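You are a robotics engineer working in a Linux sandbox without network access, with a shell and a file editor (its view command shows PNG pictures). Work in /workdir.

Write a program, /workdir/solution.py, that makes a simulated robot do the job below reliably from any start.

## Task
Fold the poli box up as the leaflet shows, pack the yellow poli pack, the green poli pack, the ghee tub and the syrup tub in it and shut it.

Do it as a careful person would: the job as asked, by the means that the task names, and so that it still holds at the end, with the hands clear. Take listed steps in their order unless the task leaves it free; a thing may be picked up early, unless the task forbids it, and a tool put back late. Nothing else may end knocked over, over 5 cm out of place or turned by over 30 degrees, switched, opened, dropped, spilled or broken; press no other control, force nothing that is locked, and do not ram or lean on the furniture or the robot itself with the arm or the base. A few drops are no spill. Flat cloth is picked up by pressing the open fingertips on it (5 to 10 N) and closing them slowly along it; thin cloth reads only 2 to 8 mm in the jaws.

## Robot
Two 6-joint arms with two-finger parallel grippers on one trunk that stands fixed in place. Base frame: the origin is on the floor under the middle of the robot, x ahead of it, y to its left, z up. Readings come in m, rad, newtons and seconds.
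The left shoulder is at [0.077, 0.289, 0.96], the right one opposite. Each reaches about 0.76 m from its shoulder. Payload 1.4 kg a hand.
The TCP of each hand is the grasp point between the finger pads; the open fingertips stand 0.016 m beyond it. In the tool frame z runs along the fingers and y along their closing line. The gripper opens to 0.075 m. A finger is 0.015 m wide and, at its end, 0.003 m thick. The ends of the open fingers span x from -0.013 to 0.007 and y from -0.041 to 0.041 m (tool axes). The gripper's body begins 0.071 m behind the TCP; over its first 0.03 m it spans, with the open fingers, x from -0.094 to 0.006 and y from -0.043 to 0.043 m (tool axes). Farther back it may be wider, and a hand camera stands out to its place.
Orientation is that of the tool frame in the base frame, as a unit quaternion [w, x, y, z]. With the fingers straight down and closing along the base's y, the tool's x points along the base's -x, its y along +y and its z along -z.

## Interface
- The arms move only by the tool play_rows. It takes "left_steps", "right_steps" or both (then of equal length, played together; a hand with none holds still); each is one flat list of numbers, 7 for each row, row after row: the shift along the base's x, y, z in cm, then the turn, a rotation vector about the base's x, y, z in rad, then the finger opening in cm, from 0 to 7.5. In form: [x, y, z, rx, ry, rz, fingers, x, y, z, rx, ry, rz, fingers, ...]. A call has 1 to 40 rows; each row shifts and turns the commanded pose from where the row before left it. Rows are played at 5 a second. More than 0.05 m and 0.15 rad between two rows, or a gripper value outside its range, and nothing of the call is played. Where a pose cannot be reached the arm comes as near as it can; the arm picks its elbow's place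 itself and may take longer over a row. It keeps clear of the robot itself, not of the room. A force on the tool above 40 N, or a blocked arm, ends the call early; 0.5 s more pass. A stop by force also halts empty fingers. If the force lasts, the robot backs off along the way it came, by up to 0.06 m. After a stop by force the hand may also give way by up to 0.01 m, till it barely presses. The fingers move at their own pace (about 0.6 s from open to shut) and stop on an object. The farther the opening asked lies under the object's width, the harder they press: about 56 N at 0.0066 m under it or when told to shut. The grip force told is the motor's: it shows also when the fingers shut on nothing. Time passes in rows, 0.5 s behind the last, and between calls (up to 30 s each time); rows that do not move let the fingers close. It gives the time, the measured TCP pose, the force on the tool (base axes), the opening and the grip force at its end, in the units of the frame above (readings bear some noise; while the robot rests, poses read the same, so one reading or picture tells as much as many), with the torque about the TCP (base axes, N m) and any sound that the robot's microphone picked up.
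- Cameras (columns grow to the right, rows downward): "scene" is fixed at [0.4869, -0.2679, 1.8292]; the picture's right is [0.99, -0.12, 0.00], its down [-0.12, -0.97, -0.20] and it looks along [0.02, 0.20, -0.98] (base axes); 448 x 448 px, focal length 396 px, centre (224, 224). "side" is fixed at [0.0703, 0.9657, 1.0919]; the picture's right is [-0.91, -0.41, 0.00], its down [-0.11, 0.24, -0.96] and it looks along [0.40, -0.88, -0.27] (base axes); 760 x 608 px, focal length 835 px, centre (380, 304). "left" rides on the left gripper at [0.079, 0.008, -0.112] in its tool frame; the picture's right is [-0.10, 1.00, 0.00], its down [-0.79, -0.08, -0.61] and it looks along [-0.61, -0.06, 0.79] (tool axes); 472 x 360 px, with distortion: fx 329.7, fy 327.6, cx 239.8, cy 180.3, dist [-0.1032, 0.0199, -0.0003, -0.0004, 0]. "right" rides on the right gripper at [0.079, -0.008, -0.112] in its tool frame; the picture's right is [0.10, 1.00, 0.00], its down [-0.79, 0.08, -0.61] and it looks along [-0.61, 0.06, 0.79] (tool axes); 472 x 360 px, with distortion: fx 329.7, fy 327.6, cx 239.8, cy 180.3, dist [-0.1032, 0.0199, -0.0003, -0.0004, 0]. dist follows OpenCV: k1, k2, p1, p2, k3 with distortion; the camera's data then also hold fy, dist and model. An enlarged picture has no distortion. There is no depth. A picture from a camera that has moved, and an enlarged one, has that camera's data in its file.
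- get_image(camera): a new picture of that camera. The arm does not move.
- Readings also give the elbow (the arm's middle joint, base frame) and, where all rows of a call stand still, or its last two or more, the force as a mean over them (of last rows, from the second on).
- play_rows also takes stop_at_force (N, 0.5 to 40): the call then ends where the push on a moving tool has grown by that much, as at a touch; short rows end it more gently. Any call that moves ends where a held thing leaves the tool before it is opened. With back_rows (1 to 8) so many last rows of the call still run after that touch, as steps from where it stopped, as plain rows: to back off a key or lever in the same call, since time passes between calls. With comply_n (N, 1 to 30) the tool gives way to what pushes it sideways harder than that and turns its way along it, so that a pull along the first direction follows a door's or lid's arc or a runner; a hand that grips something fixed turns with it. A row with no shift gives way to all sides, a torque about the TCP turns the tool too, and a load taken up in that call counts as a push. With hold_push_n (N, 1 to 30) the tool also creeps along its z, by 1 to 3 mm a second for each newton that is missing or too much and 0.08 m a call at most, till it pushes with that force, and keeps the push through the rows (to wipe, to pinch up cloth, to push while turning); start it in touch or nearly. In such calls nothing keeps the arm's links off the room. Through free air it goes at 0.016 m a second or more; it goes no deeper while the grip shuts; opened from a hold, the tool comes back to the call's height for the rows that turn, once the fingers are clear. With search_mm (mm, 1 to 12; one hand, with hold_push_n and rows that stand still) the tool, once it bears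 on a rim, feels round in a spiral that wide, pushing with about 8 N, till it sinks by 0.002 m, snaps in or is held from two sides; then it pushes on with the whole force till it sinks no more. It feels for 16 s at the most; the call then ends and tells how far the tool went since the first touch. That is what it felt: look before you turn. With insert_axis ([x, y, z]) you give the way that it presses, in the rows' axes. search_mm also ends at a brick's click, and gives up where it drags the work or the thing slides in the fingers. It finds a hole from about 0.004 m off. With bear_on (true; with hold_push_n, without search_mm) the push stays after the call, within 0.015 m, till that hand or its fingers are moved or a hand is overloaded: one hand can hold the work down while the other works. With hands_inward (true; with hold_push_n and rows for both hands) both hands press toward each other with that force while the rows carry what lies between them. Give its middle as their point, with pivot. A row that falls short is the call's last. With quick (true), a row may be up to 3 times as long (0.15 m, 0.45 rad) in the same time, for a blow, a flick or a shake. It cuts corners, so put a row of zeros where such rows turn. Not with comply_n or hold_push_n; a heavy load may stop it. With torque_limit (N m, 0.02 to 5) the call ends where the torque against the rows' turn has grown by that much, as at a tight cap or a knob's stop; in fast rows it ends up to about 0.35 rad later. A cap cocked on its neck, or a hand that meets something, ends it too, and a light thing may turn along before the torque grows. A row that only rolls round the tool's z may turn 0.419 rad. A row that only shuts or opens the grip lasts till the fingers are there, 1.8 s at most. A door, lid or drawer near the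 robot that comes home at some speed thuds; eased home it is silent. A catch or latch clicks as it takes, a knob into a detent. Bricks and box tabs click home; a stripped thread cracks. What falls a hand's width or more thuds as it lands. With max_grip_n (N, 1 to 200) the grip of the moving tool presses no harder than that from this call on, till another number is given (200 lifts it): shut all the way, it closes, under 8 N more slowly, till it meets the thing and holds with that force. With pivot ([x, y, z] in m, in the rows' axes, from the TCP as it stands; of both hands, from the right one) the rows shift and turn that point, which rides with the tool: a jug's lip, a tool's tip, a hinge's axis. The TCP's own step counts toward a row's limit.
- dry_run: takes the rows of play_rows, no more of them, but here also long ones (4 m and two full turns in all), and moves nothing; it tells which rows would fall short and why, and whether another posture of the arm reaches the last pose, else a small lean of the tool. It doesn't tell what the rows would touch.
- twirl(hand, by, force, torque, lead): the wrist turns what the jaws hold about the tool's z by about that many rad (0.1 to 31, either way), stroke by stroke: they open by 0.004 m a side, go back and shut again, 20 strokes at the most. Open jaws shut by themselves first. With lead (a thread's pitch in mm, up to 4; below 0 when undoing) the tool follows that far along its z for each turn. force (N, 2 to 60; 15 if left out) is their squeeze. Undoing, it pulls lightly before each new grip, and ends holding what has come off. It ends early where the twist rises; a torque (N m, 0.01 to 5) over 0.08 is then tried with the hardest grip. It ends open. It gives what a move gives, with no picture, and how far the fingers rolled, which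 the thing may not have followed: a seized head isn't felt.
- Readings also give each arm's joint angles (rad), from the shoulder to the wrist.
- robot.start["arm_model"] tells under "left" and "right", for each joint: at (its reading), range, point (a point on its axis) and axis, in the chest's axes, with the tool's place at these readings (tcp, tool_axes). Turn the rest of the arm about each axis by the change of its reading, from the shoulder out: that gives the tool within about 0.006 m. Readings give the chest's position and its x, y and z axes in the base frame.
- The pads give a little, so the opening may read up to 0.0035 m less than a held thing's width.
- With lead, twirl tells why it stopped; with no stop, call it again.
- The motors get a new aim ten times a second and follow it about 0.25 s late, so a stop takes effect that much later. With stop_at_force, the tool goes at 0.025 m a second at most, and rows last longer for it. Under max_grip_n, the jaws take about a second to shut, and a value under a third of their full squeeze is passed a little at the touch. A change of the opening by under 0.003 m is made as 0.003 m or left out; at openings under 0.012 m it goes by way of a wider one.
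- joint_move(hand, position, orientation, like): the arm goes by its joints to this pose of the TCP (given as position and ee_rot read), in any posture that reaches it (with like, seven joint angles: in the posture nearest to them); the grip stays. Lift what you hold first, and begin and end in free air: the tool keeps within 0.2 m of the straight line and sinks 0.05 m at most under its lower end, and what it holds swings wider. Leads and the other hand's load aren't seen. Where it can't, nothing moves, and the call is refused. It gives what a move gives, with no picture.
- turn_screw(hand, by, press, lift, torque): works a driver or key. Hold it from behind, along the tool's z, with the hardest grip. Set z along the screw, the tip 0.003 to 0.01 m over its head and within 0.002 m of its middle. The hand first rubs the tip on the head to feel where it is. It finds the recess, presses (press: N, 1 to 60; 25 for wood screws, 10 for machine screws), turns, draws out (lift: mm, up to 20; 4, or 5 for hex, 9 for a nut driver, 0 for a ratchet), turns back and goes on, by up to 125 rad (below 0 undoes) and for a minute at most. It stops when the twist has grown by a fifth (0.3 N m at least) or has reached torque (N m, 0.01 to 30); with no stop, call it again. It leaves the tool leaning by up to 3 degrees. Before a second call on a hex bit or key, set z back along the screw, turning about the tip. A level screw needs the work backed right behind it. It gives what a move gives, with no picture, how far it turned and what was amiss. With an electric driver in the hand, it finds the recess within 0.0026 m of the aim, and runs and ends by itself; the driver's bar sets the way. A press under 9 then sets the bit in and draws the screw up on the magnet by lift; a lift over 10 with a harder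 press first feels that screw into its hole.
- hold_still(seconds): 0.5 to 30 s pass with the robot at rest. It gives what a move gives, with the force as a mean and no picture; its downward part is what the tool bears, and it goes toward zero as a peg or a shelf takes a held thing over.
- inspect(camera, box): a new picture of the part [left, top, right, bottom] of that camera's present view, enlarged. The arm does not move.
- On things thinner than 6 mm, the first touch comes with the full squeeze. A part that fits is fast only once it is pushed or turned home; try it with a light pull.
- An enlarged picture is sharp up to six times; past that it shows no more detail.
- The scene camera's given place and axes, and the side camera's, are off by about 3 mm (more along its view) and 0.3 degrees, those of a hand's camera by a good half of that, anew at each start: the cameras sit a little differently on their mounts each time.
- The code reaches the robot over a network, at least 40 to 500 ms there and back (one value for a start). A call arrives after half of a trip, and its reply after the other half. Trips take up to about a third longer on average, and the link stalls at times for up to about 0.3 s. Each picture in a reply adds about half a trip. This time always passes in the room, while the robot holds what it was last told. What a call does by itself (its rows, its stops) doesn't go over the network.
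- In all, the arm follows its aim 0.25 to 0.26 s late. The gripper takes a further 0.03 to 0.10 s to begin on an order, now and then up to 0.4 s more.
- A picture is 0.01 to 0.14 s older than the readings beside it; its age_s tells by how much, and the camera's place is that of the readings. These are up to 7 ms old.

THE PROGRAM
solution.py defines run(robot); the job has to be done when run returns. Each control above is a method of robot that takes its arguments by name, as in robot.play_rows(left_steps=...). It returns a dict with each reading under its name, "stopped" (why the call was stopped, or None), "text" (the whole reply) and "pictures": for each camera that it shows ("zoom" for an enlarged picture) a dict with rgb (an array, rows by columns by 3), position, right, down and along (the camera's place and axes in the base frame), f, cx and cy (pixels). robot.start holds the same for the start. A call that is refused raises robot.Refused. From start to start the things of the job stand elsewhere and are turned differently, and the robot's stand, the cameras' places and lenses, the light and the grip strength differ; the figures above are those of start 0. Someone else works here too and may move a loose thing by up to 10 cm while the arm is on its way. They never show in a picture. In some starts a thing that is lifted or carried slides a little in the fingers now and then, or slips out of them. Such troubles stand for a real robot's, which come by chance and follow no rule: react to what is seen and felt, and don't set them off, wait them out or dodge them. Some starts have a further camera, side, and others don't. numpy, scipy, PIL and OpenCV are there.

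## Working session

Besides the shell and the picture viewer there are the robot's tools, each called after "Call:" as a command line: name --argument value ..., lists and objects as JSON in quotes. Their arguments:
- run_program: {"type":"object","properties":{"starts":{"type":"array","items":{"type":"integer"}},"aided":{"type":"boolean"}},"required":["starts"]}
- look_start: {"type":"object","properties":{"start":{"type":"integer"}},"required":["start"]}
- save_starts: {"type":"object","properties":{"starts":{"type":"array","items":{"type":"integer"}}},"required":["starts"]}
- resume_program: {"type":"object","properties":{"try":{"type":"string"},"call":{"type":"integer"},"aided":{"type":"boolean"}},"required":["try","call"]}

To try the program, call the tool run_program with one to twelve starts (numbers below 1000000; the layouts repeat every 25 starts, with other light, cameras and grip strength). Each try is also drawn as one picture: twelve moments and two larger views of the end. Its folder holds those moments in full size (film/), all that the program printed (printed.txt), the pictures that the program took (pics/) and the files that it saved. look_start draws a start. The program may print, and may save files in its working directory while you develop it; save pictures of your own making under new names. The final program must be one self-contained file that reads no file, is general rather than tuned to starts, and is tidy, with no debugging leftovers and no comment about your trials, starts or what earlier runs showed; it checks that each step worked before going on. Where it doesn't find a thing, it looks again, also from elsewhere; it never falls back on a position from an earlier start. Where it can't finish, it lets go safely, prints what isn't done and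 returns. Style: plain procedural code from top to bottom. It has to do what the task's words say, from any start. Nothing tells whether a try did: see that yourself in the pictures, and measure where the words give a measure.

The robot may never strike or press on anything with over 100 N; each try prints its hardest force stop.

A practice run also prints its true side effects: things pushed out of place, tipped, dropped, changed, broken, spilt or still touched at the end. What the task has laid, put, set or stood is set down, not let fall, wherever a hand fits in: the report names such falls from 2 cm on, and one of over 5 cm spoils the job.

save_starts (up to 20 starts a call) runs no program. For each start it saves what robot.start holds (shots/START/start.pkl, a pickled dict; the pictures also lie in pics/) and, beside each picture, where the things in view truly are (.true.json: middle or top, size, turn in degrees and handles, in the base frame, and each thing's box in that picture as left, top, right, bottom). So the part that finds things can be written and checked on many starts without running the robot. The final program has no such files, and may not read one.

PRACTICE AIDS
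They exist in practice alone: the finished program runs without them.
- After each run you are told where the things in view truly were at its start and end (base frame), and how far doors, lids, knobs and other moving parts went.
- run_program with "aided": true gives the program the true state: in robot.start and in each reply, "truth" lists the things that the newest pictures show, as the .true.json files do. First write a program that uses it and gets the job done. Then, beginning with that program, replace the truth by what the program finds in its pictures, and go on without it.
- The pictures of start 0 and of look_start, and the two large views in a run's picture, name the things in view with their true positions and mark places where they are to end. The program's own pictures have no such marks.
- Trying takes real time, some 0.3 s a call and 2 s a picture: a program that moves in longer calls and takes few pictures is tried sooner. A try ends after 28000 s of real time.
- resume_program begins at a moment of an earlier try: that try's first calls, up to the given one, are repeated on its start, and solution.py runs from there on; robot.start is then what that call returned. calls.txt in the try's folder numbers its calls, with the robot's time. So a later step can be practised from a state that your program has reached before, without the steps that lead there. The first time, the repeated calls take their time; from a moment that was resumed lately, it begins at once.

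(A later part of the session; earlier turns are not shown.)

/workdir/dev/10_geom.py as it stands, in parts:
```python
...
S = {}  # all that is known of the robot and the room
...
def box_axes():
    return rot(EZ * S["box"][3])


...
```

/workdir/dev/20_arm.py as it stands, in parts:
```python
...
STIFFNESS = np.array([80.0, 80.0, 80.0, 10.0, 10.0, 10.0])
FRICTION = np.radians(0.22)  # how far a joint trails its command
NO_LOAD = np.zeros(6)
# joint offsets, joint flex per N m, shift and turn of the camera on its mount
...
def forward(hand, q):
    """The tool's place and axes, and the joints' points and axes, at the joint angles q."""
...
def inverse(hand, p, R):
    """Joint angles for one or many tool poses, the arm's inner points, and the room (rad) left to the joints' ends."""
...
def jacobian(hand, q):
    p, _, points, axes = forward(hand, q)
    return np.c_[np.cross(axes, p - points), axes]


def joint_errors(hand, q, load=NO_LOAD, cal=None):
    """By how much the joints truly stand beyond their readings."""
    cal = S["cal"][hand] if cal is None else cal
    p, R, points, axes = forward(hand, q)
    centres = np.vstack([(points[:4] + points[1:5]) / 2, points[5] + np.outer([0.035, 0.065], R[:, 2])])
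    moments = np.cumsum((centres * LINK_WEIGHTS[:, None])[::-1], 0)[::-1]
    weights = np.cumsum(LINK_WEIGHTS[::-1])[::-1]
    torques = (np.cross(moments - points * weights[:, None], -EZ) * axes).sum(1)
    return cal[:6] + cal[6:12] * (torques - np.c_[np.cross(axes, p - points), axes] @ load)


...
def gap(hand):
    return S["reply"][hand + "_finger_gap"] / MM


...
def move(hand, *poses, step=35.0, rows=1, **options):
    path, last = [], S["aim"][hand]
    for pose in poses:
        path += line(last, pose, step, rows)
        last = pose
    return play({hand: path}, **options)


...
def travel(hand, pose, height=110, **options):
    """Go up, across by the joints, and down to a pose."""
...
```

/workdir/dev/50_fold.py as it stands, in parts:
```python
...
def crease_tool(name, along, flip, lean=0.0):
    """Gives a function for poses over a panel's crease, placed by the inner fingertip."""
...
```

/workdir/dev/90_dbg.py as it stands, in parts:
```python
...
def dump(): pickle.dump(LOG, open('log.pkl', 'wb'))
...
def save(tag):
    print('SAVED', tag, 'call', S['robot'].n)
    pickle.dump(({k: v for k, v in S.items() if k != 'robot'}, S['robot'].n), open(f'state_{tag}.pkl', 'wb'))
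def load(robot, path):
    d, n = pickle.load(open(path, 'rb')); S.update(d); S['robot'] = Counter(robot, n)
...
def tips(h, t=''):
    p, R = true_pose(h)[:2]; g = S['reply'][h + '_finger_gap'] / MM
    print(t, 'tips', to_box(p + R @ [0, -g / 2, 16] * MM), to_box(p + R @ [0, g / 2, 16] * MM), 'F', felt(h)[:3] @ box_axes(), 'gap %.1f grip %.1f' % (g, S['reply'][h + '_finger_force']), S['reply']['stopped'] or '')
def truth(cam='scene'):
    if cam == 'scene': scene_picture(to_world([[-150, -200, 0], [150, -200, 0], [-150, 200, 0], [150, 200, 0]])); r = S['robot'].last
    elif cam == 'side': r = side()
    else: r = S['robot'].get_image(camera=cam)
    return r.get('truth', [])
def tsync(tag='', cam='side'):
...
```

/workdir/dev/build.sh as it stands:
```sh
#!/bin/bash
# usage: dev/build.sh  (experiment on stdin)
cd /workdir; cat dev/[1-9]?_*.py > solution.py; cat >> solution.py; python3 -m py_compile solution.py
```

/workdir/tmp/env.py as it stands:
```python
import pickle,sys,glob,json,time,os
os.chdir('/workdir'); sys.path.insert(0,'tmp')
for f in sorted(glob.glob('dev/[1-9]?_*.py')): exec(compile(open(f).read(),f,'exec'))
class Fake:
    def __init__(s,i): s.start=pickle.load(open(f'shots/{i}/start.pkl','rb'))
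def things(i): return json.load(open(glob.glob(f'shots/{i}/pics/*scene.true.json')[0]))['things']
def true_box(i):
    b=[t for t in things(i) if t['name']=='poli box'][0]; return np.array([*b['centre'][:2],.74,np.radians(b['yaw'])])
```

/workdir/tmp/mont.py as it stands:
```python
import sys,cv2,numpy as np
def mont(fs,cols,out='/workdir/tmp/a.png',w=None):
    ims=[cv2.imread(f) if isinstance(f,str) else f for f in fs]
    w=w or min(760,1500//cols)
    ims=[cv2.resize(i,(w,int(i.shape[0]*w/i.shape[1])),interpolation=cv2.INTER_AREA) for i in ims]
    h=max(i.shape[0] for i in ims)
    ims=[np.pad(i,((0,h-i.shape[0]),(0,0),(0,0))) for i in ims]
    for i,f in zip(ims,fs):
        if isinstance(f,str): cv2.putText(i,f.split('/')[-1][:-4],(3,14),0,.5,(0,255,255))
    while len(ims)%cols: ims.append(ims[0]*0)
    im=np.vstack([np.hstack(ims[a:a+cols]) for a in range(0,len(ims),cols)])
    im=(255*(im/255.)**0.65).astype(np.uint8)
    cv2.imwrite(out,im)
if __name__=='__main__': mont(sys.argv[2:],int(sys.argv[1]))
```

Call:
run_program --starts '[0]' --aided true

```text
start 0: the program ran to its end; ended at 130 s after 45 calls; force stops 1, the hardest at 40 N; side effects: none; picture: runs/020_start0/film.png
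truly, at the start (base frame, m): poli box middle [0.373, 0.09, 0.741], turned 49.0 degrees; poli pack middle [0.678, -0.099, 0.757], turned -55.0 degrees; poli box inside top [0.372, 0.091, 0.743], turned 49.0 degrees; poli pack middle [0.612, -0.145, 0.757], turned -55.0 degrees; ghee tub middle [0.516, -0.156, 0.759], turned -55.0 degrees; syrup tub middle [0.568, -0.23, 0.759], turned -55.0 degrees; poli box back wall middle [0.282, 0.17, 0.741], turned to -0.0 degrees (shut 90.0, open 0.0); poli box left side middle [0.297, 0.003, 0.741], turned to 0.0 degrees (shut 90.0, open 0.0); poli box left back ear middle [0.207, 0.082, 0.741], turned to 0.0 degrees (shut 90.0, open 0.0); poli box right side middle [0.449, 0.178, 0.741], turned to 0.0 degrees (shut 90.0, open 0.0); poli box right back ear middle [0.358, 0.256, 0.741], turned to 0.0 degrees (shut 90.0, open 0.0); poli box front wall middle [0.464, 0.011, 0.741], turned to -0.0 degrees (shut 90.0, open 0.0); poli box left front ear middle [0.39, -0.077, 0.741], turned to -0.0 degrees (shut 90.0, open 0.0); poli box lid middle [0.195, 0.245, 0.741], turned to 0.0 degrees (shut 90.0, open 0.0); poli box wall top middle [0.485, -0.007, 0.741], turned to -0.0 degrees (shut 90.0, open 0.0); poli box left lid wing middle [0.123, 0.168, 0.741], turned to 0.0 degrees (shut 90.0, open 0.0)
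truly, at the end (base frame, m): poli box middle [0.375, 0.093, 0.741], turned 50.0 degrees; poli pack middle [0.678, -0.099, 0.757], turned -55.0 degrees; poli box inside top [0.374, 0.094, 0.743], turned 50.0 degrees; poli pack middle [0.612, -0.145, 0.757], turned -55.0 degrees; ghee tub middle [0.516, -0.156, 0.759], turned -55.0 degrees; syrup tub middle [0.568, -0.23, 0.759], turned -55.0 degrees; poli box right side middle [0.45, 0.181, 0.742], turned to 0.4 degrees (shut 90.0, open 0.0); poli box right back ear middle [0.358, 0.259, 0.742], turned to 0.2 degrees (shut 90.0, open 0.0); poli box right front ear middle [0.543, 0.102, 0.742], turned to 0.0 degrees (shut 90.0, open 0.0); poli box back wall middle [0.283, 0.171, 0.742], turned to 0.0 degrees (shut 90.0, open 0.0); poli box front wall middle [0.467, 0.015, 0.742], turned to 0.1 degrees (shut 90.0, open 0.0); poli box wall top middle [0.488, -0.003, 0.742], turned to -0.0 degrees (shut 90.0, open 0.0); poli box inner wall middle [0.508, -0.02, 0.742], turned to -0.0 degrees (shut 90.0, open 0.0); poli box right lid wing middle [0.261, 0.329, 0.742], turned to 0.0 degrees (shut 90.0, open 0.0); poli box left side middle [0.3, 0.005, 0.742], turned to 0.0 degrees (shut 90.0, open 0.0); box leaflet middle [0.642, 0.335, 0.873], turned -29.0 degrees
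truly, parts that move: poli box back wall turns from 90 (shut) to 0 (open) degrees: -0 at the start, -0 to 0.1 on the way, 0 at the end; poli box left side turns from 90 (shut) to 0 (open) degrees: 0 at the start, 0 to 0 on the way, 0 at the end; poli box left back ear turns from 90 (shut) to 0 (open) degrees: 0 at the start, 0 to 0 on the way, 0 at the end; poli box right side turns from 90 (shut) to 0 (open) degrees: 0 at the start, 0 to 0.4 on the way, 0.4 at the end; poli box right back ear turns from 90 (shut) to 0 (open) degrees: 0 at the start, 0 to 0.2 on the way, 0.2 at the end; poli box front wall turns from 90 (shut) to 0 (open) degrees: -0 at the start, -0 to 0.1 on the way, 0.1 at the end; poli box left front ear turns from 90 (shut) to 0 (open) degrees: -0 at the start, -0 to -0 on the way, -0 at the end; poli box lid turns from 90 (shut) to 0 (open) degrees: 0 at the start, 0 to 0 on the way, -0 at the end
left [0.2 1.9 2.7 2.6 1.1 2.2 1.5]
right [ 0.8  2.   2.7  2.6  1.3  2.1  1.6 32.2  2.6  1.2  2.3  2.7  2.5]
[371.1  88.2 738.7  48.5] 0.6259239
left [ 0.7 -0.9  0.1 -0.7  1.4  2.3  0.   0.1  0.1  0.6  0.6  0. ] [-1.6  0.2  0.7]
right [-0.6 -0.6  0.   0.8  0.2  3.6  0.   0.1  0.1  0.3  0.5  0. ] [ 0.3 -1.5 -0. ]
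SAVED cal call 30
 #31  
above tips [69.9 19.8 11.7] [145.   19.3   8.8] F [ 1.3 -0.9  0.1] gap 75.1 grip 0.0 
press tips [72.1 18.2  5.7] [147.1  17.7   3.1] F [  0.2   0.2 -26.1] gap 75.1 grip 0.0 
short: ['n row 2 (left hand): the force on the tool passed its limit at 40 N (the readings are from after the stop); the commanded pose is now the measured one']
squeeze tips [69.9 23.2  5.4] [139.5  23.    1.8] F [-0.4  0.6 -0.1] gap 69.7 grip 0.0 stopped in row 2 (left hand): the force on the tool passed its limit at 40 N (the readings are from after the stop); the commanded pose is now the measured one
12 tips [81.2 15.7  6.6] [122.7  15.8  15.7] F [  1.6   1.2 -22.2] gap 42.5 grip 0.1 
 #36  
24 tips [84.  14.4  5.8] [84.  14.4  5.8] F [  2.3   1.8 -19.4] gap 0.0 grip 19.1 
 #38  ('moved', [3.0, 2.0, 1.0], 'tilt', 0)
36 tips [79.  13.3  7.6] [79.  13.3  7.6] F [ -0.9   2.  -20.8] gap 0.0 grip 18.7 
 #40  
end tips [80.9 13.1  7.6] [80.9 13.1  7.6] F [ -1.    4.6 -19.9] gap 0.0 grip 18.7 
 #42  
rest #45  
SAVED s call 45
```

```bash
cd /workdir; cat > tmp/t_k.py <<'E'
exec(open('/workdir/tmp/env.py').read())
np.set_printoptions(precision=2)
d=sys.argv[1]; load(None,sys.argv[2])
for h,n,mv,sent,lead,aim,q,p,r,F,M in pickle.load(open(f'runs/{d}/log.pkl','rb')):
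    if mv and n>=int(sys.argv[3]):
        qc=inverse(h,*sent)[0]; tau=-jacobian(h,q)@np.r_[F,M]
        print(h[0],n,np.degrees(qc-q-lead),STIFFNESS*(qc-q-lead),tau,F)
E
python3 tmp/t_k.py 020_start0 runs/020_start0/state_cal.pkl 10
```

```text
l 11 [-0.14 -0.03  0.21 -0.1  -0.01 -0.22] [-0.19 -0.05  0.29 -0.02 -0.   -0.04] [-0.62  0.3   0.72  0.61  0.07 -0.02] [0.5, -2.7, -0.2]
l 13 [-0.04 -0.51  0.25 -0.26 -0.09  0.08] [-0.06 -0.71  0.35 -0.04 -0.02  0.01] [-0.11  0.11  0.84  0.77  0.07  0.03] [2.5, -1.7, -0.8]
l 15 [-0.05 -0.26  0.22 -0.32  0.24  0.15] [-0.07 -0.36  0.3  -0.06  0.04  0.03] [ 0.08  0.39  0.73  0.36 -0.01 -0.07] [1.3, -0.8, 0.6]
l 17 [ 0.06  0.15 -0.29  0.13  0.04 -0.15] [ 0.09  0.2  -0.41  0.02  0.01 -0.03] [-0.11 -0.09 -0.1   0.02  0.1  -0.07] [0.1, -0.5, -0.5]
r 18 [-0.16  0.08  0.07 -0.51 -0.02 -0.03] [-0.23  0.12  0.1  -0.09 -0.   -0.01] [ 0.09 -1.71 -3.33 -2.56  0.06 -0.51] [-9.4, -5.3, -2.2]
r 20 [-0.14 -0.14  0.06 -0.46 -0.05  0.03] [-0.2  -0.19  0.09 -0.08 -0.01  0.  ] [ 0.01 -0.04  0.04  0.05  0.04  0.04] [0.3, 0.0, -0.2]
r 22 [-0.13  0.54 -0.7   0.24  0.12  0.04] [-0.18  0.75 -0.97  0.04  0.02  0.01] [ 0.13 -0.09 -0.59 -0.39 -0.05 -0.03] [-0.9, -2.0, 0.4]
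r 24 [ 0.2   0.14  0.09 -0.15  0.08  0.27] [ 0.28  0.19  0.12 -0.03  0.01  0.05] [-0.45 -0.57 -0.69 -0.3  -0.02  0.03] [-1.7, 0.0, -1.0]
r 26 [ 0.06  0.5  -0.77  0.3   0.19  0.16] [ 0.09  0.7  -1.08  0.05  0.03  0.03] [-0.02 -0.14 -0.55 -0.61 -0.02  0.11] [-1.6, -2.0, 0.3]
r 28 [ 0.05 -0.17  0.02 -0.3  -0.02 -0.19] [ 0.07 -0.24  0.03 -0.05 -0.   -0.03] [-0.47 -0.85 -1.6  -0.82  0.16  0.16] [-3.0, -2.2, -1.1]
r 30 [ 0.38 -0.2   0.28 -0.38  0.09  0.18] [ 0.54 -0.28  0.4  -0.07  0.02  0.03] [-0.43 -0.24 -0.29 -0.03  0.26 -0.09] [0.2, 1.5, -1.1]
l 32 [-0.28  0.06 -0.16  0.15 -0.06  0.09] [-0.39  0.09 -0.22  0.03 -0.01  0.02] [-0.32  0.29  0.06 -0.13  0.13 -0.03] [-0.4, -0.7, 1.0]
l 33 [-0.11  6.68  2.98 -8.08  2.23 -0.04] [-0.15  9.32  4.16 -1.41  0.39 -0.01] [-0.06  9.48  4.25 -1.43  0.28 -0.12] [0.4, -0.4, 26.5]
l 35 [-0.5   5.66  2.81 -4.3  -2.29  0.65] [-0.69  7.9   3.92 -0.75 -0.4   0.11] [-0.86  8.33  3.15 -1.5  -0.14  0.1 ] [-3.6, -1.0, 24.9]
l 37 [-0.73  4.9   2.54 -2.34 -7.45  1.66] [-1.02  6.85  3.55 -0.41 -1.3   0.29] [-0.95  7.63  3.64 -0.58 -1.15  0.29] [-1.0, -2.3, 21.8]
l 39 [  0.01   5.14   2.48  -3.84 -16.52   4.7 ] [ 0.02  7.18  3.47 -0.67 -2.88  0.82] [ 0.47  7.99  3.07 -1.08 -2.7   0.68] [0.0, 1.5, 24.0]
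l 41 [  0.12   4.88   2.77  -3.91 -16.37   4.59] [ 0.17  6.81  3.87 -0.68 -2.86  0.8 ] [ 0.35  7.6   2.83 -1.08 -2.71  0.63] [-0.5, 1.4, 22.9]
l 43 [-0.11  4.3   1.67 -3.37 -0.4   0.88] [-0.15  6.    2.33 -0.59 -0.07  0.15] [ 0.1   5.54  1.21 -1.97  0.13 -0.06] [-4.3, 1.5, 18.0]
l 44 [ 0.18 -0.33 -0.38  1.85 -0.73  0.37] [ 0.25 -0.46 -0.53  0.32 -0.13  0.06] [-0.27  0.4   2.05  1.76  0.11  0.05] [6.4, -2.7, -1.6]
```

```bash
cd /workdir; python3 - <<'E'
s=open('dev/20_arm.py').read()
s=s.replace("cal[6:12] * (torques - np.c_[np.cross(axes, p - points), axes] @ load)","cal[6:12] * torques - LOAD_FLEX * (np.c_[np.cross(axes, p - points), axes] @ load)")
s=s.replace("NO_LOAD = ","LOAD_FLEX = np.radians([0, 0.01, 0.1, 0.6, 0.6, 0])  # how far a link gives beyond its motor, per N m\nNO_LOAD = ")
open('dev/20_arm.py','w').write(s)
E
cat > /tmp/e.py <<'E'
def run(robot):
    load(robot,'/workdir/runs/020_start0/state_cal.pkl')
    h='left'; tsync()
    P=crease_tool('right side',20,1); L=48.1; F=15
    def stroke(rest,first):
        t0=-2.3 if first else 0; d=10 if first else 22
        travel(h,P(d,12,t0,75,75),70)
        move(h,P(d,3,t0,75,75),P(d,3,t0,75,75,F,2*first),step=4); tips(h,'press')
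        w=min(75,d+L*np.cos(np.radians(rest)))
        move(h,P(d,3,t0,w,w+2,F,2*first),rows=4)
        move(h,P(d,3,t0,w,0,F,2*first),rows=3,max_grip_n=18 if first else 12); tips(h,'squeeze')
        for a in (12,24,36):
            move(h,P(d,3,a,gap(h)-3,0,F),step=3); tips(h,a); r=tsync()
        move(h,P(d,3,a,gap(h),0,F),rows=3); tips(h,'end'); r=tsync(); g=gap(h)
        move(h,P(d,3,a,g,g,F),P(d,3,0,75,75,8),rows=4,max_grip_n=200); move(h,P(d,70,0,75,75)); r=tsync('rest')
        return r.get('right side',0)
    rest=0
    for k in range(4):
        rest=stroke(rest,k==0)
        if rest>60 or rest<5: break
    save('s'); dump()
E
dev/build.sh < /tmp/e.py
```

```text
(no output)
```

Call:
resume_program --try "020_start0" --call 30 --aided true

```text
start 0: the program ran to its end; ended at 145 s after 16 calls; force stops 0; side effects: none; picture: runs/021_start0/film.png
truly, at the start (base frame, m): poli box middle [0.373, 0.09, 0.741], turned 49.0 degrees; poli pack middle [0.678, -0.099, 0.757], turned -55.0 degrees; poli box inside top [0.372, 0.091, 0.743], turned 49.0 degrees; poli pack middle [0.612, -0.145, 0.757], turned -55.0 degrees; ghee tub middle [0.516, -0.156, 0.759], turned -55.0 degrees; syrup tub middle [0.568, -0.23, 0.759], turned -55.0 degrees; poli box back wall middle [0.282, 0.17, 0.741], turned to -0.0 degrees (shut 90.0, open 0.0); poli box left side middle [0.297, 0.003, 0.741], turned to 0.0 degrees (shut 90.0, open 0.0); poli box left back ear middle [0.207, 0.082, 0.741], turned to 0.0 degrees (shut 90.0, open 0.0); poli box right side middle [0.449, 0.178, 0.741], turned to 0.0 degrees (shut 90.0, open 0.0); poli box right back ear middle [0.358, 0.256, 0.741], turned to 0.0 degrees (shut 90.0, open 0.0); poli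 box front wall middle [0.464, 0.011, 0.741], turned to -0.0 degrees (shut 90.0, open 0.0); poli box left front ear middle [0.39, -0.077, 0.741], turned to -0.0 degrees (shut 90.0, open 0.0); poli box lid middle [0.195, 0.245, 0.741], turned to 0.0 degrees (shut 90.0, open 0.0); poli box wall top middle [0.485, -0.007, 0.741], turned to -0.0 degrees (shut 90.0, open 0.0); poli box left lid wing middle [0.123, 0.168, 0.741], turned to 0.0 degrees (shut 90.0, open 0.0)
truly, at the end (base frame, m): poli box middle [0.38, 0.096, 0.741], turned 50.0 degrees; poli pack middle [0.678, -0.099, 0.757], turned -55.0 degrees; poli box inside top [0.379, 0.097, 0.743], turned 50.0 degrees; poli pack middle [0.612, -0.145, 0.757], turned -55.0 degrees; ghee tub middle [0.516, -0.156, 0.759], turned -55.0 degrees; syrup tub middle [0.568, -0.23, 0.759], turned -55.0 degrees; poli box right side middle [0.455, 0.184, 0.742], turned to 0.3 degrees (shut 90.0, open 0.0); poli box right back ear middle [0.363, 0.261, 0.742], turned to 0.1 degrees (shut 90.0, open 0.0); poli box right front ear middle [0.548, 0.104, 0.742], turned to 0.0 degrees (shut 90.0, open 0.0); poli box back wall middle [0.288, 0.174, 0.742], turned to 0.0 degrees (shut 90.0, open 0.0); poli box front wall middle [0.472, 0.017, 0.742], turned to 0.1 degrees (shut 90.0, open 0.0); poli box wall top middle [0.493, 0.0, 0.742], turned to -0.0 degrees (shut 90.0, open 0.0); box leaflet middle [0.642, 0.335, 0.873], turned -29.0 degrees; poli box right lid wing middle [0.266, 0.331, 0.742], turned to 0.0 degrees (shut 90.0, open 0.0); poli box inner wall middle [0.513, -0.018, 0.742], turned to -0.0 degrees (shut 90.0, open 0.0); poli box left side middle [0.305, 0.007, 0.742], turned to 0.0 degrees (shut 90.0, open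 0.0)
truly, parts that move: poli box back wall turns from 90 (shut) to 0 (open) degrees: -0 at the start, -0 to 0.1 on the way, 0 at the end; poli box left side turns from 90 (shut) to 0 (open) degrees: 0 at the start, 0 to 0 on the way, 0 at the end; poli box left back ear turns from 90 (shut) to 0 (open) degrees: 0 at the start, 0 to 0 on the way, 0 at the end; poli box right side turns from 90 (shut) to 0 (open) degrees: 0 at the start, 0 to 0.3 on the way, 0.3 at the end; poli box right back ear turns from 90 (shut) to 0 (open) degrees: 0 at the start, 0 to 0.1 on the way, 0.1 at the end; poli box front wall turns from 90 (shut) to 0 (open) degrees: -0 at the start, -0 to 0.1 on the way, 0.1 at the end; poli box left front ear turns from 90 (shut) to 0 (open) degrees: -0 at the start, -0 to -0 on the way, -0 at the end; poli box lid turns from 90 (shut) to 0 (open) degrees: 0 at the start, -0.1 to 0 on the way, -0 at the end
 #31  
press tips [80.3 20.1  2.6] [155.   19.5  -0.4] F [  0.3   0.9 -16.7] gap 74.8 grip 0.1 
squeeze tips [83.  18.5  3.1] [141.5  18.3   0.9] F [ -0.6   0.2 -17. ] gap 58.5 grip 14.4 
12 tips [90.1 17.2  3.8] [132.3  17.3  13.2] F [  0.1  -1.2 -14.5] gap 43.2 grip 0.1 
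 #37  ('moved', [3.0, 2.0, 0.0], 'tilt', 0)
24 tips [93.7 17.2  4.1] [93.7 17.2  4.1] F [  0.3   0.8 -12.6] gap 0.0 grip 12.5 
 #39  ('moved', [5.0, 4.0, 1.0], 'tilt', 0)
36 tips [87.2 17.2  4.8] [87.2 17.2  4.8] F [ -2.    2.4 -14.2] gap 0.0 grip 11.2 
 #41  
end tips [87.6 16.6  4.8] [87.6 16.6  4.8] F [ -1.6   3.8 -13.8] gap 0.0 grip 12.5 
 #43  
rest #46  
SAVED s call 46
```

```bash
cd /workdir; cat > /tmp/e.py <<'E'
def run(robot):
    load(robot,'/workdir/runs/020_start0/state_cal.pkl')
    h='left'; tsync()
    P=crease_tool('right side',20,1); L=48.1
    for d,F,sp,grip in ((10,12,7,12),(10,12,7,18),(10,12,7,30),(0,8,10,12),(0,8,10,20),(0,8,10,35),(0,12,5,20),(0,12,5,56)):
        t0=-3
        travel(h,P(d,12,t0,d+L+9,d+L+9),25)
        w=d+L
        move(h,P(d,3,t0,w+9,w+9),P(d,3,t0,w+9,w+9,F,sp),step=4)
        move(h,P(d,3,t0,w,0,F,sp),rows=5,max_grip_n=grip); tips(h,(d,F,sp,grip))
        move(h,P(d,3,8,gap(h),0,F+3,-3),step=2); tips(h,'     '); r=tsync('     '); g=gap(h)
        move(h,P(d,3,0,g,g,F),P(d,3,0,60,60,8),rows=3,max_grip_n=200); move(h,P(d,20,0,60,60)); r=tsync('     rest')
E
dev/build.sh < /tmp/e.py
```

```text
(no output)
```

Call:
resume_program --try "020_start0" --call 30 --aided true

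```text
start 0: the program ran to its end; ended at 271 s after 65 calls; force stops 0; side effects: none; picture: runs/022_start0/film.png
truly, at the start (base frame, m): poli box middle [0.373, 0.09, 0.741], turned 49.0 degrees; poli pack middle [0.678, -0.099, 0.757], turned -55.0 degrees; poli box inside top [0.372, 0.091, 0.743], turned 49.0 degrees; poli pack middle [0.612, -0.145, 0.757], turned -55.0 degrees; ghee tub middle [0.516, -0.156, 0.759], turned -55.0 degrees; syrup tub middle [0.568, -0.23, 0.759], turned -55.0 degrees; poli box back wall middle [0.282, 0.17, 0.741], turned to -0.0 degrees (shut 90.0, open 0.0); poli box left side middle [0.297, 0.003, 0.741], turned to 0.0 degrees (shut 90.0, open 0.0); poli box left back ear middle [0.207, 0.082, 0.741], turned to 0.0 degrees (shut 90.0, open 0.0); poli box right side middle [0.449, 0.178, 0.741], turned to 0.0 degrees (shut 90.0, open 0.0); poli box right back ear middle [0.358, 0.256, 0.741], turned to 0.0 degrees (shut 90.0, open 0.0); poli box front wall middle [0.464, 0.011, 0.741], turned to -0.0 degrees (shut 90.0, open 0.0); poli box left front ear middle [0.39, -0.077, 0.741], turned to -0.0 degrees (shut 90.0, open 0.0); poli box lid middle [0.195, 0.245, 0.741], turned to 0.0 degrees (shut 90.0, open 0.0); poli box wall top middle [0.485, -0.007, 0.741], turned to -0.0 degrees (shut 90.0, open 0.0); poli box left lid wing middle [0.123, 0.168, 0.741], turned to 0.0 degrees (shut 90.0, open 0.0)
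truly, at the end (base frame, m): poli box middle [0.296, 0.02, 0.742], turned 41.0 degrees; poli pack middle [0.678, -0.099, 0.757], turned -55.0 degrees; poli box inside top [0.295, 0.021, 0.743], turned 41.0 degrees; poli pack middle [0.612, -0.145, 0.757], turned -55.0 degrees; ghee tub middle [0.516, -0.156, 0.759], turned -55.0 degrees; syrup tub middle [0.568, -0.23, 0.759], turned -55.0 degrees; poli box right side middle [0.384, 0.095, 0.742], turned to -0.0 degrees (shut 90.0, open 0.0); poli box right back ear middle [0.305, 0.186, 0.742], turned to 1.3 degrees (shut 90.0, open 0.0); poli box right front ear middle [0.464, 0.002, 0.742], turned to 1.0 degrees (shut 90.0, open 0.0); poli box back wall middle [0.217, 0.111, 0.742], turned to -0.0 degrees (shut 90.0, open 0.0); poli box front wall middle [0.375, -0.072, 0.742], turned to 0.1 degrees (shut 90.0, open 0.0); poli box right lid wing middle [0.22, 0.27, 0.742], turned to 0.2 degrees (shut 90.0, open 0.0); poli box wall top middle [0.393, -0.093, 0.742], turned to 0.0 degrees (shut 90.0, open 0.0); poli box inner wall middle [0.411, -0.113, 0.742], turned to -0.1 degrees (shut 90.0, open 0.0); poli box lid middle [0.142, 0.199, 0.742], turned to 0.0 degrees (shut 90.0, open 0.0); poli box left side middle [0.209, -0.056, 0.742], turned to 0.1 degrees (shut 90.0, open 0.0)
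truly, parts that move: poli box back wall turns from 90 (shut) to 0 (open) degrees: -0 at the start, -0 to 0.2 on the way, -0 at the end; poli box left side turns from 90 (shut) to 0 (open) degrees: 0 at the start, 0 to 0.1 on the way, 0.1 at the end; poli box left back ear turns from 90 (shut) to 0 (open) degrees: 0 at the start, 0 to 0.1 on the way, 0.1 at the end; poli box right side turns from 90 (shut) to 0 (open) degrees: 0 at the start, -0.1 to 13.4 on the way, -0 at the end; poli box right back ear turns from 90 (shut) to 0 (open) degrees: 0 at the start, 0 to 1.8 on the way, 1.3 at the end; poli box front wall turns from 90 (shut) to 0 (open) degrees: -0 at the start, -0 to 0.7 on the way, 0.1 at the end; poli box left front ear turns from 90 (shut) to 0 (open) degrees: -0 at the start, -0 to -0 on the way, -0 at the end; poli box lid turns from 90 (shut) to 0 (open) degrees: 0 at the start, -0.1 to 0 on the way, 0 at the end
 #31  
(10, 12, 7, 12) tips [83.7 18.4  3.1] [141.1  18.    0.4] F [ -0.6   0.3 -19. ] gap 57.5 grip 12.1 
      tips [84.1 18.   3.9] [140.6  17.7  12.1] F [ -1.6   3.2 -12.1] gap 57.1 grip 9.3 
      #36 RS=13 ('moved', [2.0, 2.0, 0.0], 'tilt', 0)
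     rest #39 RS=1 
(10, 12, 7, 18) tips [84.7 18.6  2.6] [141.   18.3  -0.2] F [ -1.2   0.7 -18.7] gap 56.4 grip 15.7 
      tips [94.7 18.   3.8] [128.3  18.1   9. ] F [  0.    0.8 -11.4] gap 34.0 grip 0.1 
      #44  ('moved', [4.0, 3.0, 0.0], 'tilt', 0)
     rest #47  ('moved', [-2.0, -3.0, 0.0], 'tilt', 0)
(10, 12, 7, 30) tips [100.3  17.1   2.8] [136.3  17.1   1.4] F [ -3.6   2.5 -18.8] gap 36.0 grip 25.7 
      tips [102.4  15.7   4.1] [115.7  15.7   6.6] F [ -0.1  -1.7 -10.8] gap 13.6 grip 0.1 
      #52  
     rest #55  ('moved', [-9.0, -9.0, -1.0], 'tilt', 0)
(0, 8, 10, 12) tips [93.2 19.2  3. ] [140.4  19.2   0.3] F [ -3.8   5.8 -17.6] gap 47.3 grip 8.6 
      tips [98.7 18.4  3.7] [130.4  18.3   8.4] F [ 0.2  2.4 -7.6] gap 32.0 grip 0.1 
      #60  ('moved', [4.0, 3.0, 0.0], 'tilt', 0)
     rest #63  ('moved', [-3.0, -4.0, 0.0], 'tilt', 0)
(0, 8, 10, 20) tips [94.1 17.6  2.7] [140.6  17.5   0. ] F [ -1.3  -0.1 -17.7] gap 46.6 grip 16.3 
      tips [96.5 17.5  3.7] [140.5  17.5  10.4] F [-1.8  3.6 -7.8] gap 44.5 grip 16.0 
      #68 RS=12 ('moved', [2.0, 2.0, 0.0], 'tilt', 0)
     rest #71  ('moved', [-2.0, -3.0, -1.0], 'tilt', 0)
(0, 8, 10, 35) tips [127.7  14.1   2.6] [127.7  14.1   2.6] F [ -1.9   1.9 -17.6] gap 0.0 grip 12.9 
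      tips [112.   13.    4.1] [112.   13.    4.1] F [-3.9  2.2 -6.2] gap 0.0 grip 13.0 
      #76 RBE=1 RFE=1 ('moved', [-16.0, -15.0, -1.0], 'tilt', 0)
     rest #79 RBE=1 RFE=1 ('moved', [-23.0, -19.0, -2.0], 'tilt', 0)
(0, 12, 5, 20) tips [93.4 19.   3.1] [139.9  18.9   0.3] F [ -3.1   5.1 -16.5] gap 46.6 grip 16.9 
      tips [95.4 18.3  4.2] [139.5  18.4  10.7] F [ -1.2   1.  -12.3] gap 44.5 grip 16.4 
      #84 RS=12 RBE=1 RFE=1 ('moved', [2.0, 2.0, 1.0], 'tilt', 0)
     rest #87 RBE=1 RFE=1 ('moved', [-2.0, -2.0, -1.0], 'tilt', 0)
(0, 12, 5, 56) tips [126.9  15.    3.2] [126.9  15.    3.2] F [ -2.1   2.6 -17. ] gap 0.0 grip 43.3 
      tips [117.2  13.4   4.1] [117.2  13.4   4.1] F [-5.   4.2 -9.4] gap 0.0 grip 43.2 
      #92 RBE=1 RFE=1 ('moved', [-13.0, -11.0, -1.0], 'tilt', 0)
     rest #95 RBE=1 RFE=1 ('moved', [-20.0, -15.0, -1.0], 'tilt', 0)
```

```bash
cd /workdir
cat > /tmp/e.py <<'E'
def run(robot):
    load(robot,'/workdir/runs/020_start0/state_cal.pkl')
    h='left'; tsync()
    L=48.1
    for d,F,sp,grip,lean in ((3,4,8,13,0),(3,4,8,17,0),(3,4,8,21,0),(14,13,6,9,0),(14,13,6,12,0),(14,13,6,15,0),(3,4,8,17,-25),(14,13,6,12,-25),(3,4,8,17,25),(14,13,6,12,25)):
        P=crease_tool('right side',20,1,lean)
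        t0=-3; w=d+L if d>5 else 46
        travel(h,P(d,12,t0,d+L+9,d+L+9),25)
        move(h,P(d,3,t0,d+L+9,d+L+9),P(d,3,t0,d+L+9,d+L+9,F,sp),step=4)
        dd=w-L
        move(h,P(dd,3,t0,w,w-7,F,sp),rows=5,max_grip_n=grip); g0=gap(h); f0=S['reply'][h+'_finger_force']
        move(h,P(dd,3,t0,w,w-7,13,5),P(dd,3,8 if d<5 else 6,w,w-7,18,-3),step=6); g1=gap(h); r1=truth('side')
        S['reply']=S['robot'].hold_still(seconds=6); g2=gap(h); f2=S['reply'][h+'_finger_force']
        a=lambda T:[t['now'] for t in T if t['name']=='poli box right side']
        print((d,F,sp,grip,lean),'gaps %.1f %.1f %.1f'%(g0,g1,g2),f0,f2,a(r1),a(truth('side')))
        move(h,P(dd,3,-2,w,w-7,12),step=6);move(h,P(dd,3,-2,w+8,w+8,8),rows=2,max_grip_n=200); move(h,P(dd,20,0,w+8,w+8)); r=tsync('     rest')
E
dev/build.sh < /tmp/e.py
```

```text
(no output)
```

Call:
resume_program --try "020_start0" --call 30 --aided true

```text
start 0: the program ran to its end; ended at 332 s after 111 calls; force stops 0; side effects: none; picture: runs/023_start0/film.png
truly, at the start (base frame, m): poli box middle [0.373, 0.09, 0.741], turned 49.0 degrees; poli pack middle [0.678, -0.099, 0.757], turned -55.0 degrees; poli box inside top [0.372, 0.091, 0.743], turned 49.0 degrees; poli pack middle [0.612, -0.145, 0.757], turned -55.0 degrees; ghee tub middle [0.516, -0.156, 0.759], turned -55.0 degrees; syrup tub middle [0.568, -0.23, 0.759], turned -55.0 degrees; poli box back wall middle [0.282, 0.17, 0.741], turned to -0.0 degrees (shut 90.0, open 0.0); poli box left side middle [0.297, 0.003, 0.741], turned to 0.0 degrees (shut 90.0, open 0.0); poli box left back ear middle [0.207, 0.082, 0.741], turned to 0.0 degrees (shut 90.0, open 0.0); poli box right side middle [0.449, 0.178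, 0.741], turned to 0.0 degrees (shut 90.0, open 0.0); poli box right back ear middle [0.358, 0.256, 0.741], turned to 0.0 degrees (shut 90.0, open 0.0); poli box front wall middle [0.464, 0.011, 0.741], turned to -0.0 degrees (shut 90.0, open 0.0); poli box left front ear middle [0.39, -0.077, 0.741], turned to -0.0 degrees (shut 90.0, open 0.0); poli box lid middle [0.195, 0.245, 0.741], turned to 0.0 degrees (shut 90.0, open 0.0); poli box wall top middle [0.485, -0.007, 0.741], turned to -0.0 degrees (shut 90.0, open 0.0); poli box left lid wing middle [0.123, 0.168, 0.741], turned to 0.0 degrees (shut 90.0, open 0.0)
truly, at the end (base frame, m): poli box middle [0.353, 0.107, 0.741], turned 49.0 degrees; poli pack middle [0.678, -0.099, 0.757], turned -55.0 degrees; poli box inside top [0.352, 0.108, 0.743], turned 49.0 degrees; poli pack middle [0.612, -0.145, 0.757], turned -55.0 degrees; ghee tub middle [0.516, -0.156, 0.759], turned -55.0 degrees; syrup tub middle [0.568, -0.23, 0.759], turned -55.0 degrees; poli box right side middle [0.428, 0.194, 0.742], turned to 0.0 degrees (shut 90.0, open 0.0); poli box right front ear middle [0.521, 0.114, 0.742], turned to 0.3 degrees (shut 90.0, open 0.0); poli box right back ear middle [0.337, 0.273, 0.742], turned to 0.6 degrees (shut 90.0, open 0.0); poli box front wall middle [0.444, 0.028, 0.742], turned to 0.0 degrees (shut 90.0, open 0.0); poli box wall top middle [0.465, 0.01, 0.742], turned to -0.0 degrees (shut 90.0, open 0.0); poli box inner wall middle [0.486, -0.008, 0.742], turned to -0.0 degrees (shut 90.0, open 0.0); poli box back wall middle [0.261, 0.185, 0.742], turned to 0.0 degrees (shut 90.0, open 0.0); box leaflet middle [0.642, 0.335, 0.873], turned -29.0 degrees; poli box left side middle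 [0.277, 0.019, 0.742], turned to 0.1 degrees (shut 90.0, open 0.0); poli box left front ear middle [0.37, -0.061, 0.742], turned to 0.2 degrees (shut 90.0, open 0.0)
truly, parts that move: poli box back wall turns from 90 (shut) to 0 (open) degrees: -0 at the start, -0 to 0.1 on the way, 0 at the end; poli box left side turns from 90 (shut) to 0 (open) degrees: 0 at the start, 0 to 0.1 on the way, 0.1 at the end; poli box left back ear turns from 90 (shut) to 0 (open) degrees: 0 at the start, 0 to 0 on the way, 0 at the end; poli box right side turns from 90 (shut) to 0 (open) degrees: 0 at the start, -0.1 to 12.2 on the way, 0 at the end; poli box right back ear turns from 90 (shut) to 0 (open) degrees: 0 at the start, 0 to 0.6 on the way, 0.6 at the end; poli box front wall turns from 90 (shut) to 0 (open) degrees: -0 at the start, -0 to 0.2 on the way, 0 at the end; poli box left front ear turns from 90 (shut) to 0 (open) degrees: -0 at the start, -0 to 0.2 on the way, 0.2 at the end; poli box lid turns from 90 (shut) to 0 (open) degrees: 0 at the start, -0.1 to 0 on the way, -0.1 at the end
 #31  
(3, 4, 8, 13, 0) gaps 46.2 45.6 45.6 11.9 7.7 [11.1] [11.1]
     rest #42  
(3, 4, 8, 17, 0) gaps 42.8 41.1 40.8 10.4 11.9 [12.2] [12.2]
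     rest #53  
(3, 4, 8, 21, 0) gaps 44.2 39.1 39.1 8.7 0.1 [0.0] [0.0]
     rest #64  
(14, 13, 6, 9, 0) gaps 62.2 54.4 54.4 7.0 0.0 [0.1] [0.1]
     rest #75  ('moved', [5.0, 5.0, 0.0], 'tilt', 0)
(14, 13, 6, 12, 0) gaps 60.9 60.2 56.1 10.4 0.0 [11.6] [0.0]
     rest #86  ('moved', [4.0, 4.0, 0.0], 'tilt', 0)
(14, 13, 6, 15, 0) gaps 60.9 60.2 59.8 14.1 10.5 [11.6] [11.6]
     rest #97 RS=1 
(3, 4, 8, 17, -25) gaps 41.1 38.8 38.8 11.8 0.0 [0.0] [0.0]
     rest #108  ('moved', [5.0, 4.0, 0.0], 'tilt', 0)
(14, 13, 6, 12, -25) gaps 60.5 59.8 59.8 14.1 9.7 [11.6] [11.6]
     rest #119 RS=1 ('moved', [2.0, 1.0, 0.0], 'tilt', 0)
unreachable left (array([ 0.3,  1.6,  0.2,  1.8,  1.7, -0.4]), np.float64(-0.22495735135939432))
(3, 4, 8, 17, 25) gaps 39.8 39.8 39.8 0.0 0.1 [-0.0] [-0.0]
     rest #130  ('moved', [-5.0, 2.0, 0.0], 'tilt', 0)
unreachable left (array([ 0.3,  1.5,  0.4,  1.7,  1.7, -0.4]), np.float64(-0.15367442726543423))
(14, 13, 6, 12, 25) gaps 54.7 54.7 54.7 0.1 0.0 [-0.0] [-0.0]
     rest #141  ('moved', [-31.0, 2.0, 0.0], 'tilt', 0)
```

```bash
cd /workdir; python3 - <<'E'
exec(open('/workdir/tmp/env.py').read())
load(None,'runs/020_start0/state_cal.pkl'); np.set_printoptions(precision=2)
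L,_,_=pickle.load(open('runs/019_start0/log.pkl','rb'))
for h,n,mv,sent,q,p,r,F,M in L:
    if mv and n>=44:
        tau=STIFFNESS*(inverse(h,*sent)[0]-q); w=np.linalg.solve(jacobian(h,q).T if 0 else jacobian(h,q),tau)
        p,R,_,_=forward(h,q); arm=R@[0,-.022,.016]
        print(n,w[:3]@box_axes(),(w[3:]-np.cross(arm,w[:3]))@box_axes())
print()
for h,n,mv,sent,lead,aim,q,p,r,F,M in [] : pass
E
```

```text
44 [-0.59  1.99 -1.51] [-0.49 -0.09  0.09]
45 [  2.33  -1.75 -17.63] [0.27 0.92 0.01]
46 [ -6.26   6.65 -16.71] [-2.06 -1.    0.2 ]
47 [ -4.96   6.49 -16.9 ] [-2.07 -1.2  -0.23]
49 [ -2.55   6.62 -16.95] [-2.08 -1.2  -0.7 ]
51 [  0.49   4.03 -16.27] [-1.34 -0.79 -0.91]
53 [  1.98   6.97 -14.64] [-1.97 -0.72 -1.76]
55 [  1.29   5.08 -14.9 ] [-1.49 -0.53 -1.25]
56 [-0.38  2.22 -0.19] [-0.59 -0.11 -0.14]
```

```bash
cd /workdir; cat > /tmp/e.py <<'E'
def run(robot):
    load(robot,'/workdir/runs/020_start0/state_cal.pkl')
    h='left'; tsync()
    P=crease_tool('right side',20,1); L=48.1
    def stroke(rest,first):
        t0=-3 if first else -1; d=14 if first else 24; F=14 if first else 18; sp=5*first
        w=min(75,d+L*np.cos(np.radians(rest))); o=min(75,w+9)
        travel(h,P(d,12,t0,o,o),70)
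        move(h,P(d,3,t0,o,o),P(d,3,t0,o,o,F,sp),step=4)
        move(h,P(d,3,t0,w,w-12,F,sp),rows=5,max_grip_n=15); tips(h,'squeeze')
        for a in (18,28,38):
            g=gap(h); move(h,P(d,3,a,g-3,max(0,g-18),18,-3),step=6); tips(h,a); r=tsync()
            if r.get('right side',0)<5: break
        for k in range(3):
            g=gap(h); move(h,P(d,3,a,max(g-8,0),max(0,g-18),18,0),rows=4); 
            if g-gap(h)<3: break
            tips(h,'close'); r=tsync()
        g=gap(h)
        move(h,P(d,3,a,g,g,F),P(d,3,0,75,75,10),rows=4,max_grip_n=200); move(h,P(d,3,0,75,75),P(d,70,0,75,75)); r=tsync('rest')
        return r.get('right side',0)
    rest=0
    for k in range(5):
        rest=stroke(rest,rest<5)
        if rest>60: break
    save('s'); dump()
E
dev/build.sh < /tmp/e.py
```

```text
(no output)
```

Call:
resume_program --try "020_start0" --call 30 --aided true

```text
start 0: the program ran to its end; ended at 238 s after 74 calls; force stops 0; side effects: none; picture: runs/024_start0/film.png
truly, at the start (base frame, m): poli box middle [0.373, 0.09, 0.741], turned 49.0 degrees; poli pack middle [0.678, -0.099, 0.757], turned -55.0 degrees; poli box inside top [0.372, 0.091, 0.743], turned 49.0 degrees; poli pack middle [0.612, -0.145, 0.757], turned -55.0 degrees; ghee tub middle [0.516, -0.156, 0.759], turned -55.0 degrees; syrup tub middle [0.568, -0.23, 0.759], turned -55.0 degrees; poli box back wall middle [0.282, 0.17, 0.741], turned to -0.0 degrees (shut 90.0, open 0.0); poli box left side middle [0.297, 0.003, 0.741], turned to 0.0 degrees (shut 90.0, open 0.0); poli box left back ear middle [0.207, 0.082, 0.741], turned to 0.0 degrees (shut 90.0, open 0.0); poli box right side middle [0.449, 0.178, 0.741], turned to 0.0 degrees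 (shut 90.0, open 0.0); poli box right back ear middle [0.358, 0.256, 0.741], turned to 0.0 degrees (shut 90.0, open 0.0); poli box front wall middle [0.464, 0.011, 0.741], turned to -0.0 degrees (shut 90.0, open 0.0); poli box left front ear middle [0.39, -0.077, 0.741], turned to -0.0 degrees (shut 90.0, open 0.0); poli box lid middle [0.195, 0.245, 0.741], turned to 0.0 degrees (shut 90.0, open 0.0); poli box wall top middle [0.485, -0.007, 0.741], turned to -0.0 degrees (shut 90.0, open 0.0); poli box left lid wing middle [0.123, 0.168, 0.741], turned to 0.0 degrees (shut 90.0, open 0.0)
truly, at the end (base frame, m): poli box middle [0.308, 0.027, 0.741], turned 41.0 degrees; poli pack middle [0.678, -0.099, 0.757], turned -55.0 degrees; poli box inside top [0.307, 0.028, 0.743], turned 41.0 degrees; poli pack middle [0.612, -0.145, 0.757], turned -55.0 degrees; ghee tub middle [0.516, -0.156, 0.759], turned -55.0 degrees; syrup tub middle [0.568, -0.23, 0.759], turned -55.0 degrees; poli box right side middle [0.392, 0.101, 0.755], turned to 32.9 degrees (shut 90.0, open 0.0); poli box right back ear middle [0.312, 0.191, 0.755], turned to 0.0 degrees (shut 90.0, open 0.0); poli box right front ear middle [0.473, 0.009, 0.755], turned to -0.0 degrees (shut 90.0, open 0.0); poli box back wall middle [0.228, 0.117, 0.742], turned to 0.0 degrees (shut 90.0, open 0.0); poli box front wall middle [0.388, -0.064, 0.742], turned to 0.5 degrees (shut 90.0, open 0.0); poli box wall top middle [0.406, -0.084, 0.742], turned to -0.0 degrees (shut 90.0, open 0.0); poli box right lid wing middle [0.229, 0.276, 0.742], turned to 0.0 degrees (shut 90.0, open 0.0); poli box inner wall middle [0.424, -0.104, 0.742], turned to -0.0 degrees (shut 90.0, open 0.0); poli box left side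 middle [0.221, -0.05, 0.742], turned to 0.2 degrees (shut 90.0, open 0.0); poli box lid middle [0.151, 0.204, 0.742], turned to -0.0 degrees (shut 90.0, open 0.0)
truly, parts that move: poli box back wall turns from 90 (shut) to 0 (open) degrees: -0 at the start, -0 to 0.1 on the way, 0 at the end; poli box left side turns from 90 (shut) to 0 (open) degrees: 0 at the start, 0 to 0.2 on the way, 0.2 at the end; poli box left back ear turns from 90 (shut) to 0 (open) degrees: 0 at the start, 0 to 0.2 on the way, 0.2 at the end; poli box right side turns from 90 (shut) to 0 (open) degrees: 0 at the start, 0 to 64.6 on the way, 32.9 at the end; poli box right back ear turns from 90 (shut) to 0 (open) degrees: 0 at the start, 0 to 0.1 on the way, 0 at the end; poli box front wall turns from 90 (shut) to 0 (open) degrees: -0 at the start, -0 to 0.7 on the way, 0.5 at the end; poli box left front ear turns from 90 (shut) to 0 (open) degrees: -0 at the start, -0 to -0 on the way, -0 at the end; poli box lid turns from 90 (shut) to 0 (open) degrees: 0 at the start, -0.1 to 0 on the way, -0 at the end
 20.3  2.9] [137.8  20.3   1.2] F [  0.3  -1.4 -17.9] gap 70.7 grip 9.4 
18 tips [74.9 17.7  4.8] [127.8  18.1  22.6] F [  0.2  -0.1 -14.7] gap 55.8 grip 0.0 
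 #51 RS=12 ('moved', [-2.0, -3.0, 0.0], 'tilt', 0)
28 tips [79.  17.7  4.2] [112.5  18.1  22.9] F [ -1.2  -1.2 -13. ] gap 38.4 grip 0.2 
 #53 RS=12 
38 tips [78.2 18.1  5.3] [93.  18.4 17.2] F [ -1.6  -0.3 -12.6] gap 19.0 grip 0.1 
 #55 RS=12 
close tips [77.7 17.3  5. ] [77.7 17.3  5. ] F [ -3.6   1.4 -16.8] gap 0.0 grip 18.3 
 #57 RS=12 
rest #61 RS=12 
squeeze tips [68.2 19.6  3.3] [137.9  19.4   1.7] F [ -0.1  -1.1 -18.1] gap 69.7 grip 13.8 
18 tips [72.5 18.3  4.3] [129.9  18.5  23.4] F [  0.1  -2.6 -15. ] gap 60.5 grip 2.7 
 #66 RS=31 ('moved', [-4.0, -4.0, 0.0], 'tilt', 0)
28 tips [84.9 15.3  4.3] [121.5  16.   25.9] F [ -2.1  -3.6 -12. ] gap 42.5 grip 0.0 
 #68 RS=16 ('moved', [-3.0, -4.0, -1.0], 'tilt', 0)
38 tips [87.4 17.2  5.5] [107.8  18.   23. ] F [ -5.4  -3.  -11.4] gap 26.9 grip 0.1 
 #70 RS=16 ('moved', [-2.0, -2.0, 0.0], 'tilt', 0)
close tips [85.8 16.2  6.3] [91.6 16.3 11.1] F [ -5.2   3.3 -14.7] gap 7.5 grip 0.0 
 #72 RS=16 ('moved', [-3.0, -2.0, -1.0], 'tilt', 0)
close tips [84.9 16.9  6. ] [85.1 16.9  6.2] F [ -6.7   1.8 -16.1] gap 0.3 grip 0.1 
 #74 RS=16 ('moved', [-4.0, -2.0, 0.0], 'tilt', 0)
rest #78 RS=16 FW=1 ('moved', [-5.0, -4.0, -1.0], 'tilt', 0)
squeeze tips [66.7 20.9  3. ] [136.1  20.5   1.3] F [  0.6  -2.1 -18. ] gap 69.4 grip 11.2 
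18 tips [71.9 18.9  4.1] [127.5  18.9  22.3] F [  0.4  -3.5 -15. ] gap 58.5 grip 3.7 
 #83 RS=34 ('moved', [-5.0, -5.0, -1.0], 'tilt', 0)
28 tips [86.5 18.1  5.3] [124.5  19.1  27.8] F [ -3.8  -2.2 -12.9] gap 44.2 grip 11.8 
 #85 RS=38 ('moved', [-4.0, -4.0, 0.0], 'tilt', 0)
38 tips [79.  16.8  6.1] [112.1  17.6  34.4] F [ -3.6   0.1 -14.3] gap 43.5 grip 16.5 
 #87 RS=48 ('moved', [-10.0, -10.0, -1.0], 'tilt', 0)
rest #91 RS=22 ('moved', [-9.0, -8.0, -1.0], 'tilt', 0)
squeeze tips [66.9 19.7  3.4] [134.2  19.7   1.6] F [  0.4  -2.3 -18.2] gap 67.3 grip 9.4 
18 tips [73.6 18.4  4. ] [125.5  18.8  21.2] F [  0.1  -3.5 -14.8] gap 54.7 grip 4.5 
 #96 RS=47 ('moved', [-4.0, -4.0, 0.0], 'tilt', 0)
28 tips [85.3 15.7  5.3] [121.2  16.3  26.6] F [ -3.4  -0.1 -12.7] gap 41.8 grip 13.5 
 #98 RS=54 ('moved', [-4.0, -4.0, -1.0], 'tilt', 0)
38 tips [81.8 16.9  6.5] [112.7  17.7  33.6] F [ -4.5  -1.7 -14.1] gap 41.1 grip 10.5 
 #100 RS=64 ('moved', [-7.0, -7.0, 0.0], 'tilt', 0)
rest #104 RS=33 ('moved', [-5.0, -5.0, -1.0], 'tilt', 0)
SAVED s call 104
```

```bash
cd /workdir; head -12 runs/024_start0/printed.txt; python3 tmp/mont.py 4 $(ls runs/024_start0/pics/*.png | tail -8)
```

```text
 #31  
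squeeze tips [79.7 19.5  2.8] [141.5  19.1  -0.2] F [ -1.8   3.1 -18.7] gap 61.9 grip 11.5 
18 tips [83.2 19.   3.8] [129.3  19.1  19.2] F [  0.6  -1.2 -14.4] gap 48.6 grip 0.1 
 #36 RS=7 ('moved', [2.0, 2.0, 0.0], 'tilt', 0)
28 tips [80.4 19.   3.9] [108.3  19.2  18.3] F [  0.7  -2.7 -14.5] gap 31.3 grip 0.0 
 #38 RS=7 
38 tips [80.  18.4  4.8] [90.  18.5 12.5] F [  1.   -2.8 -14.2] gap 12.6 grip 0.0 
 #40 RS=7 
close tips [79.1 18.4  4.9] [79.1 18.4  4.9] F [ -1.5  -2.1 -19.3] gap 0.0 grip 0.1 
 #42 RS=7 
rest #46 RS=7 
squeeze tips [67.2 20.3  2.9] [137.8  20.3   1.2] F [  0.3  -1.4 -17.9] gap 70.7 grip 9.4 
```

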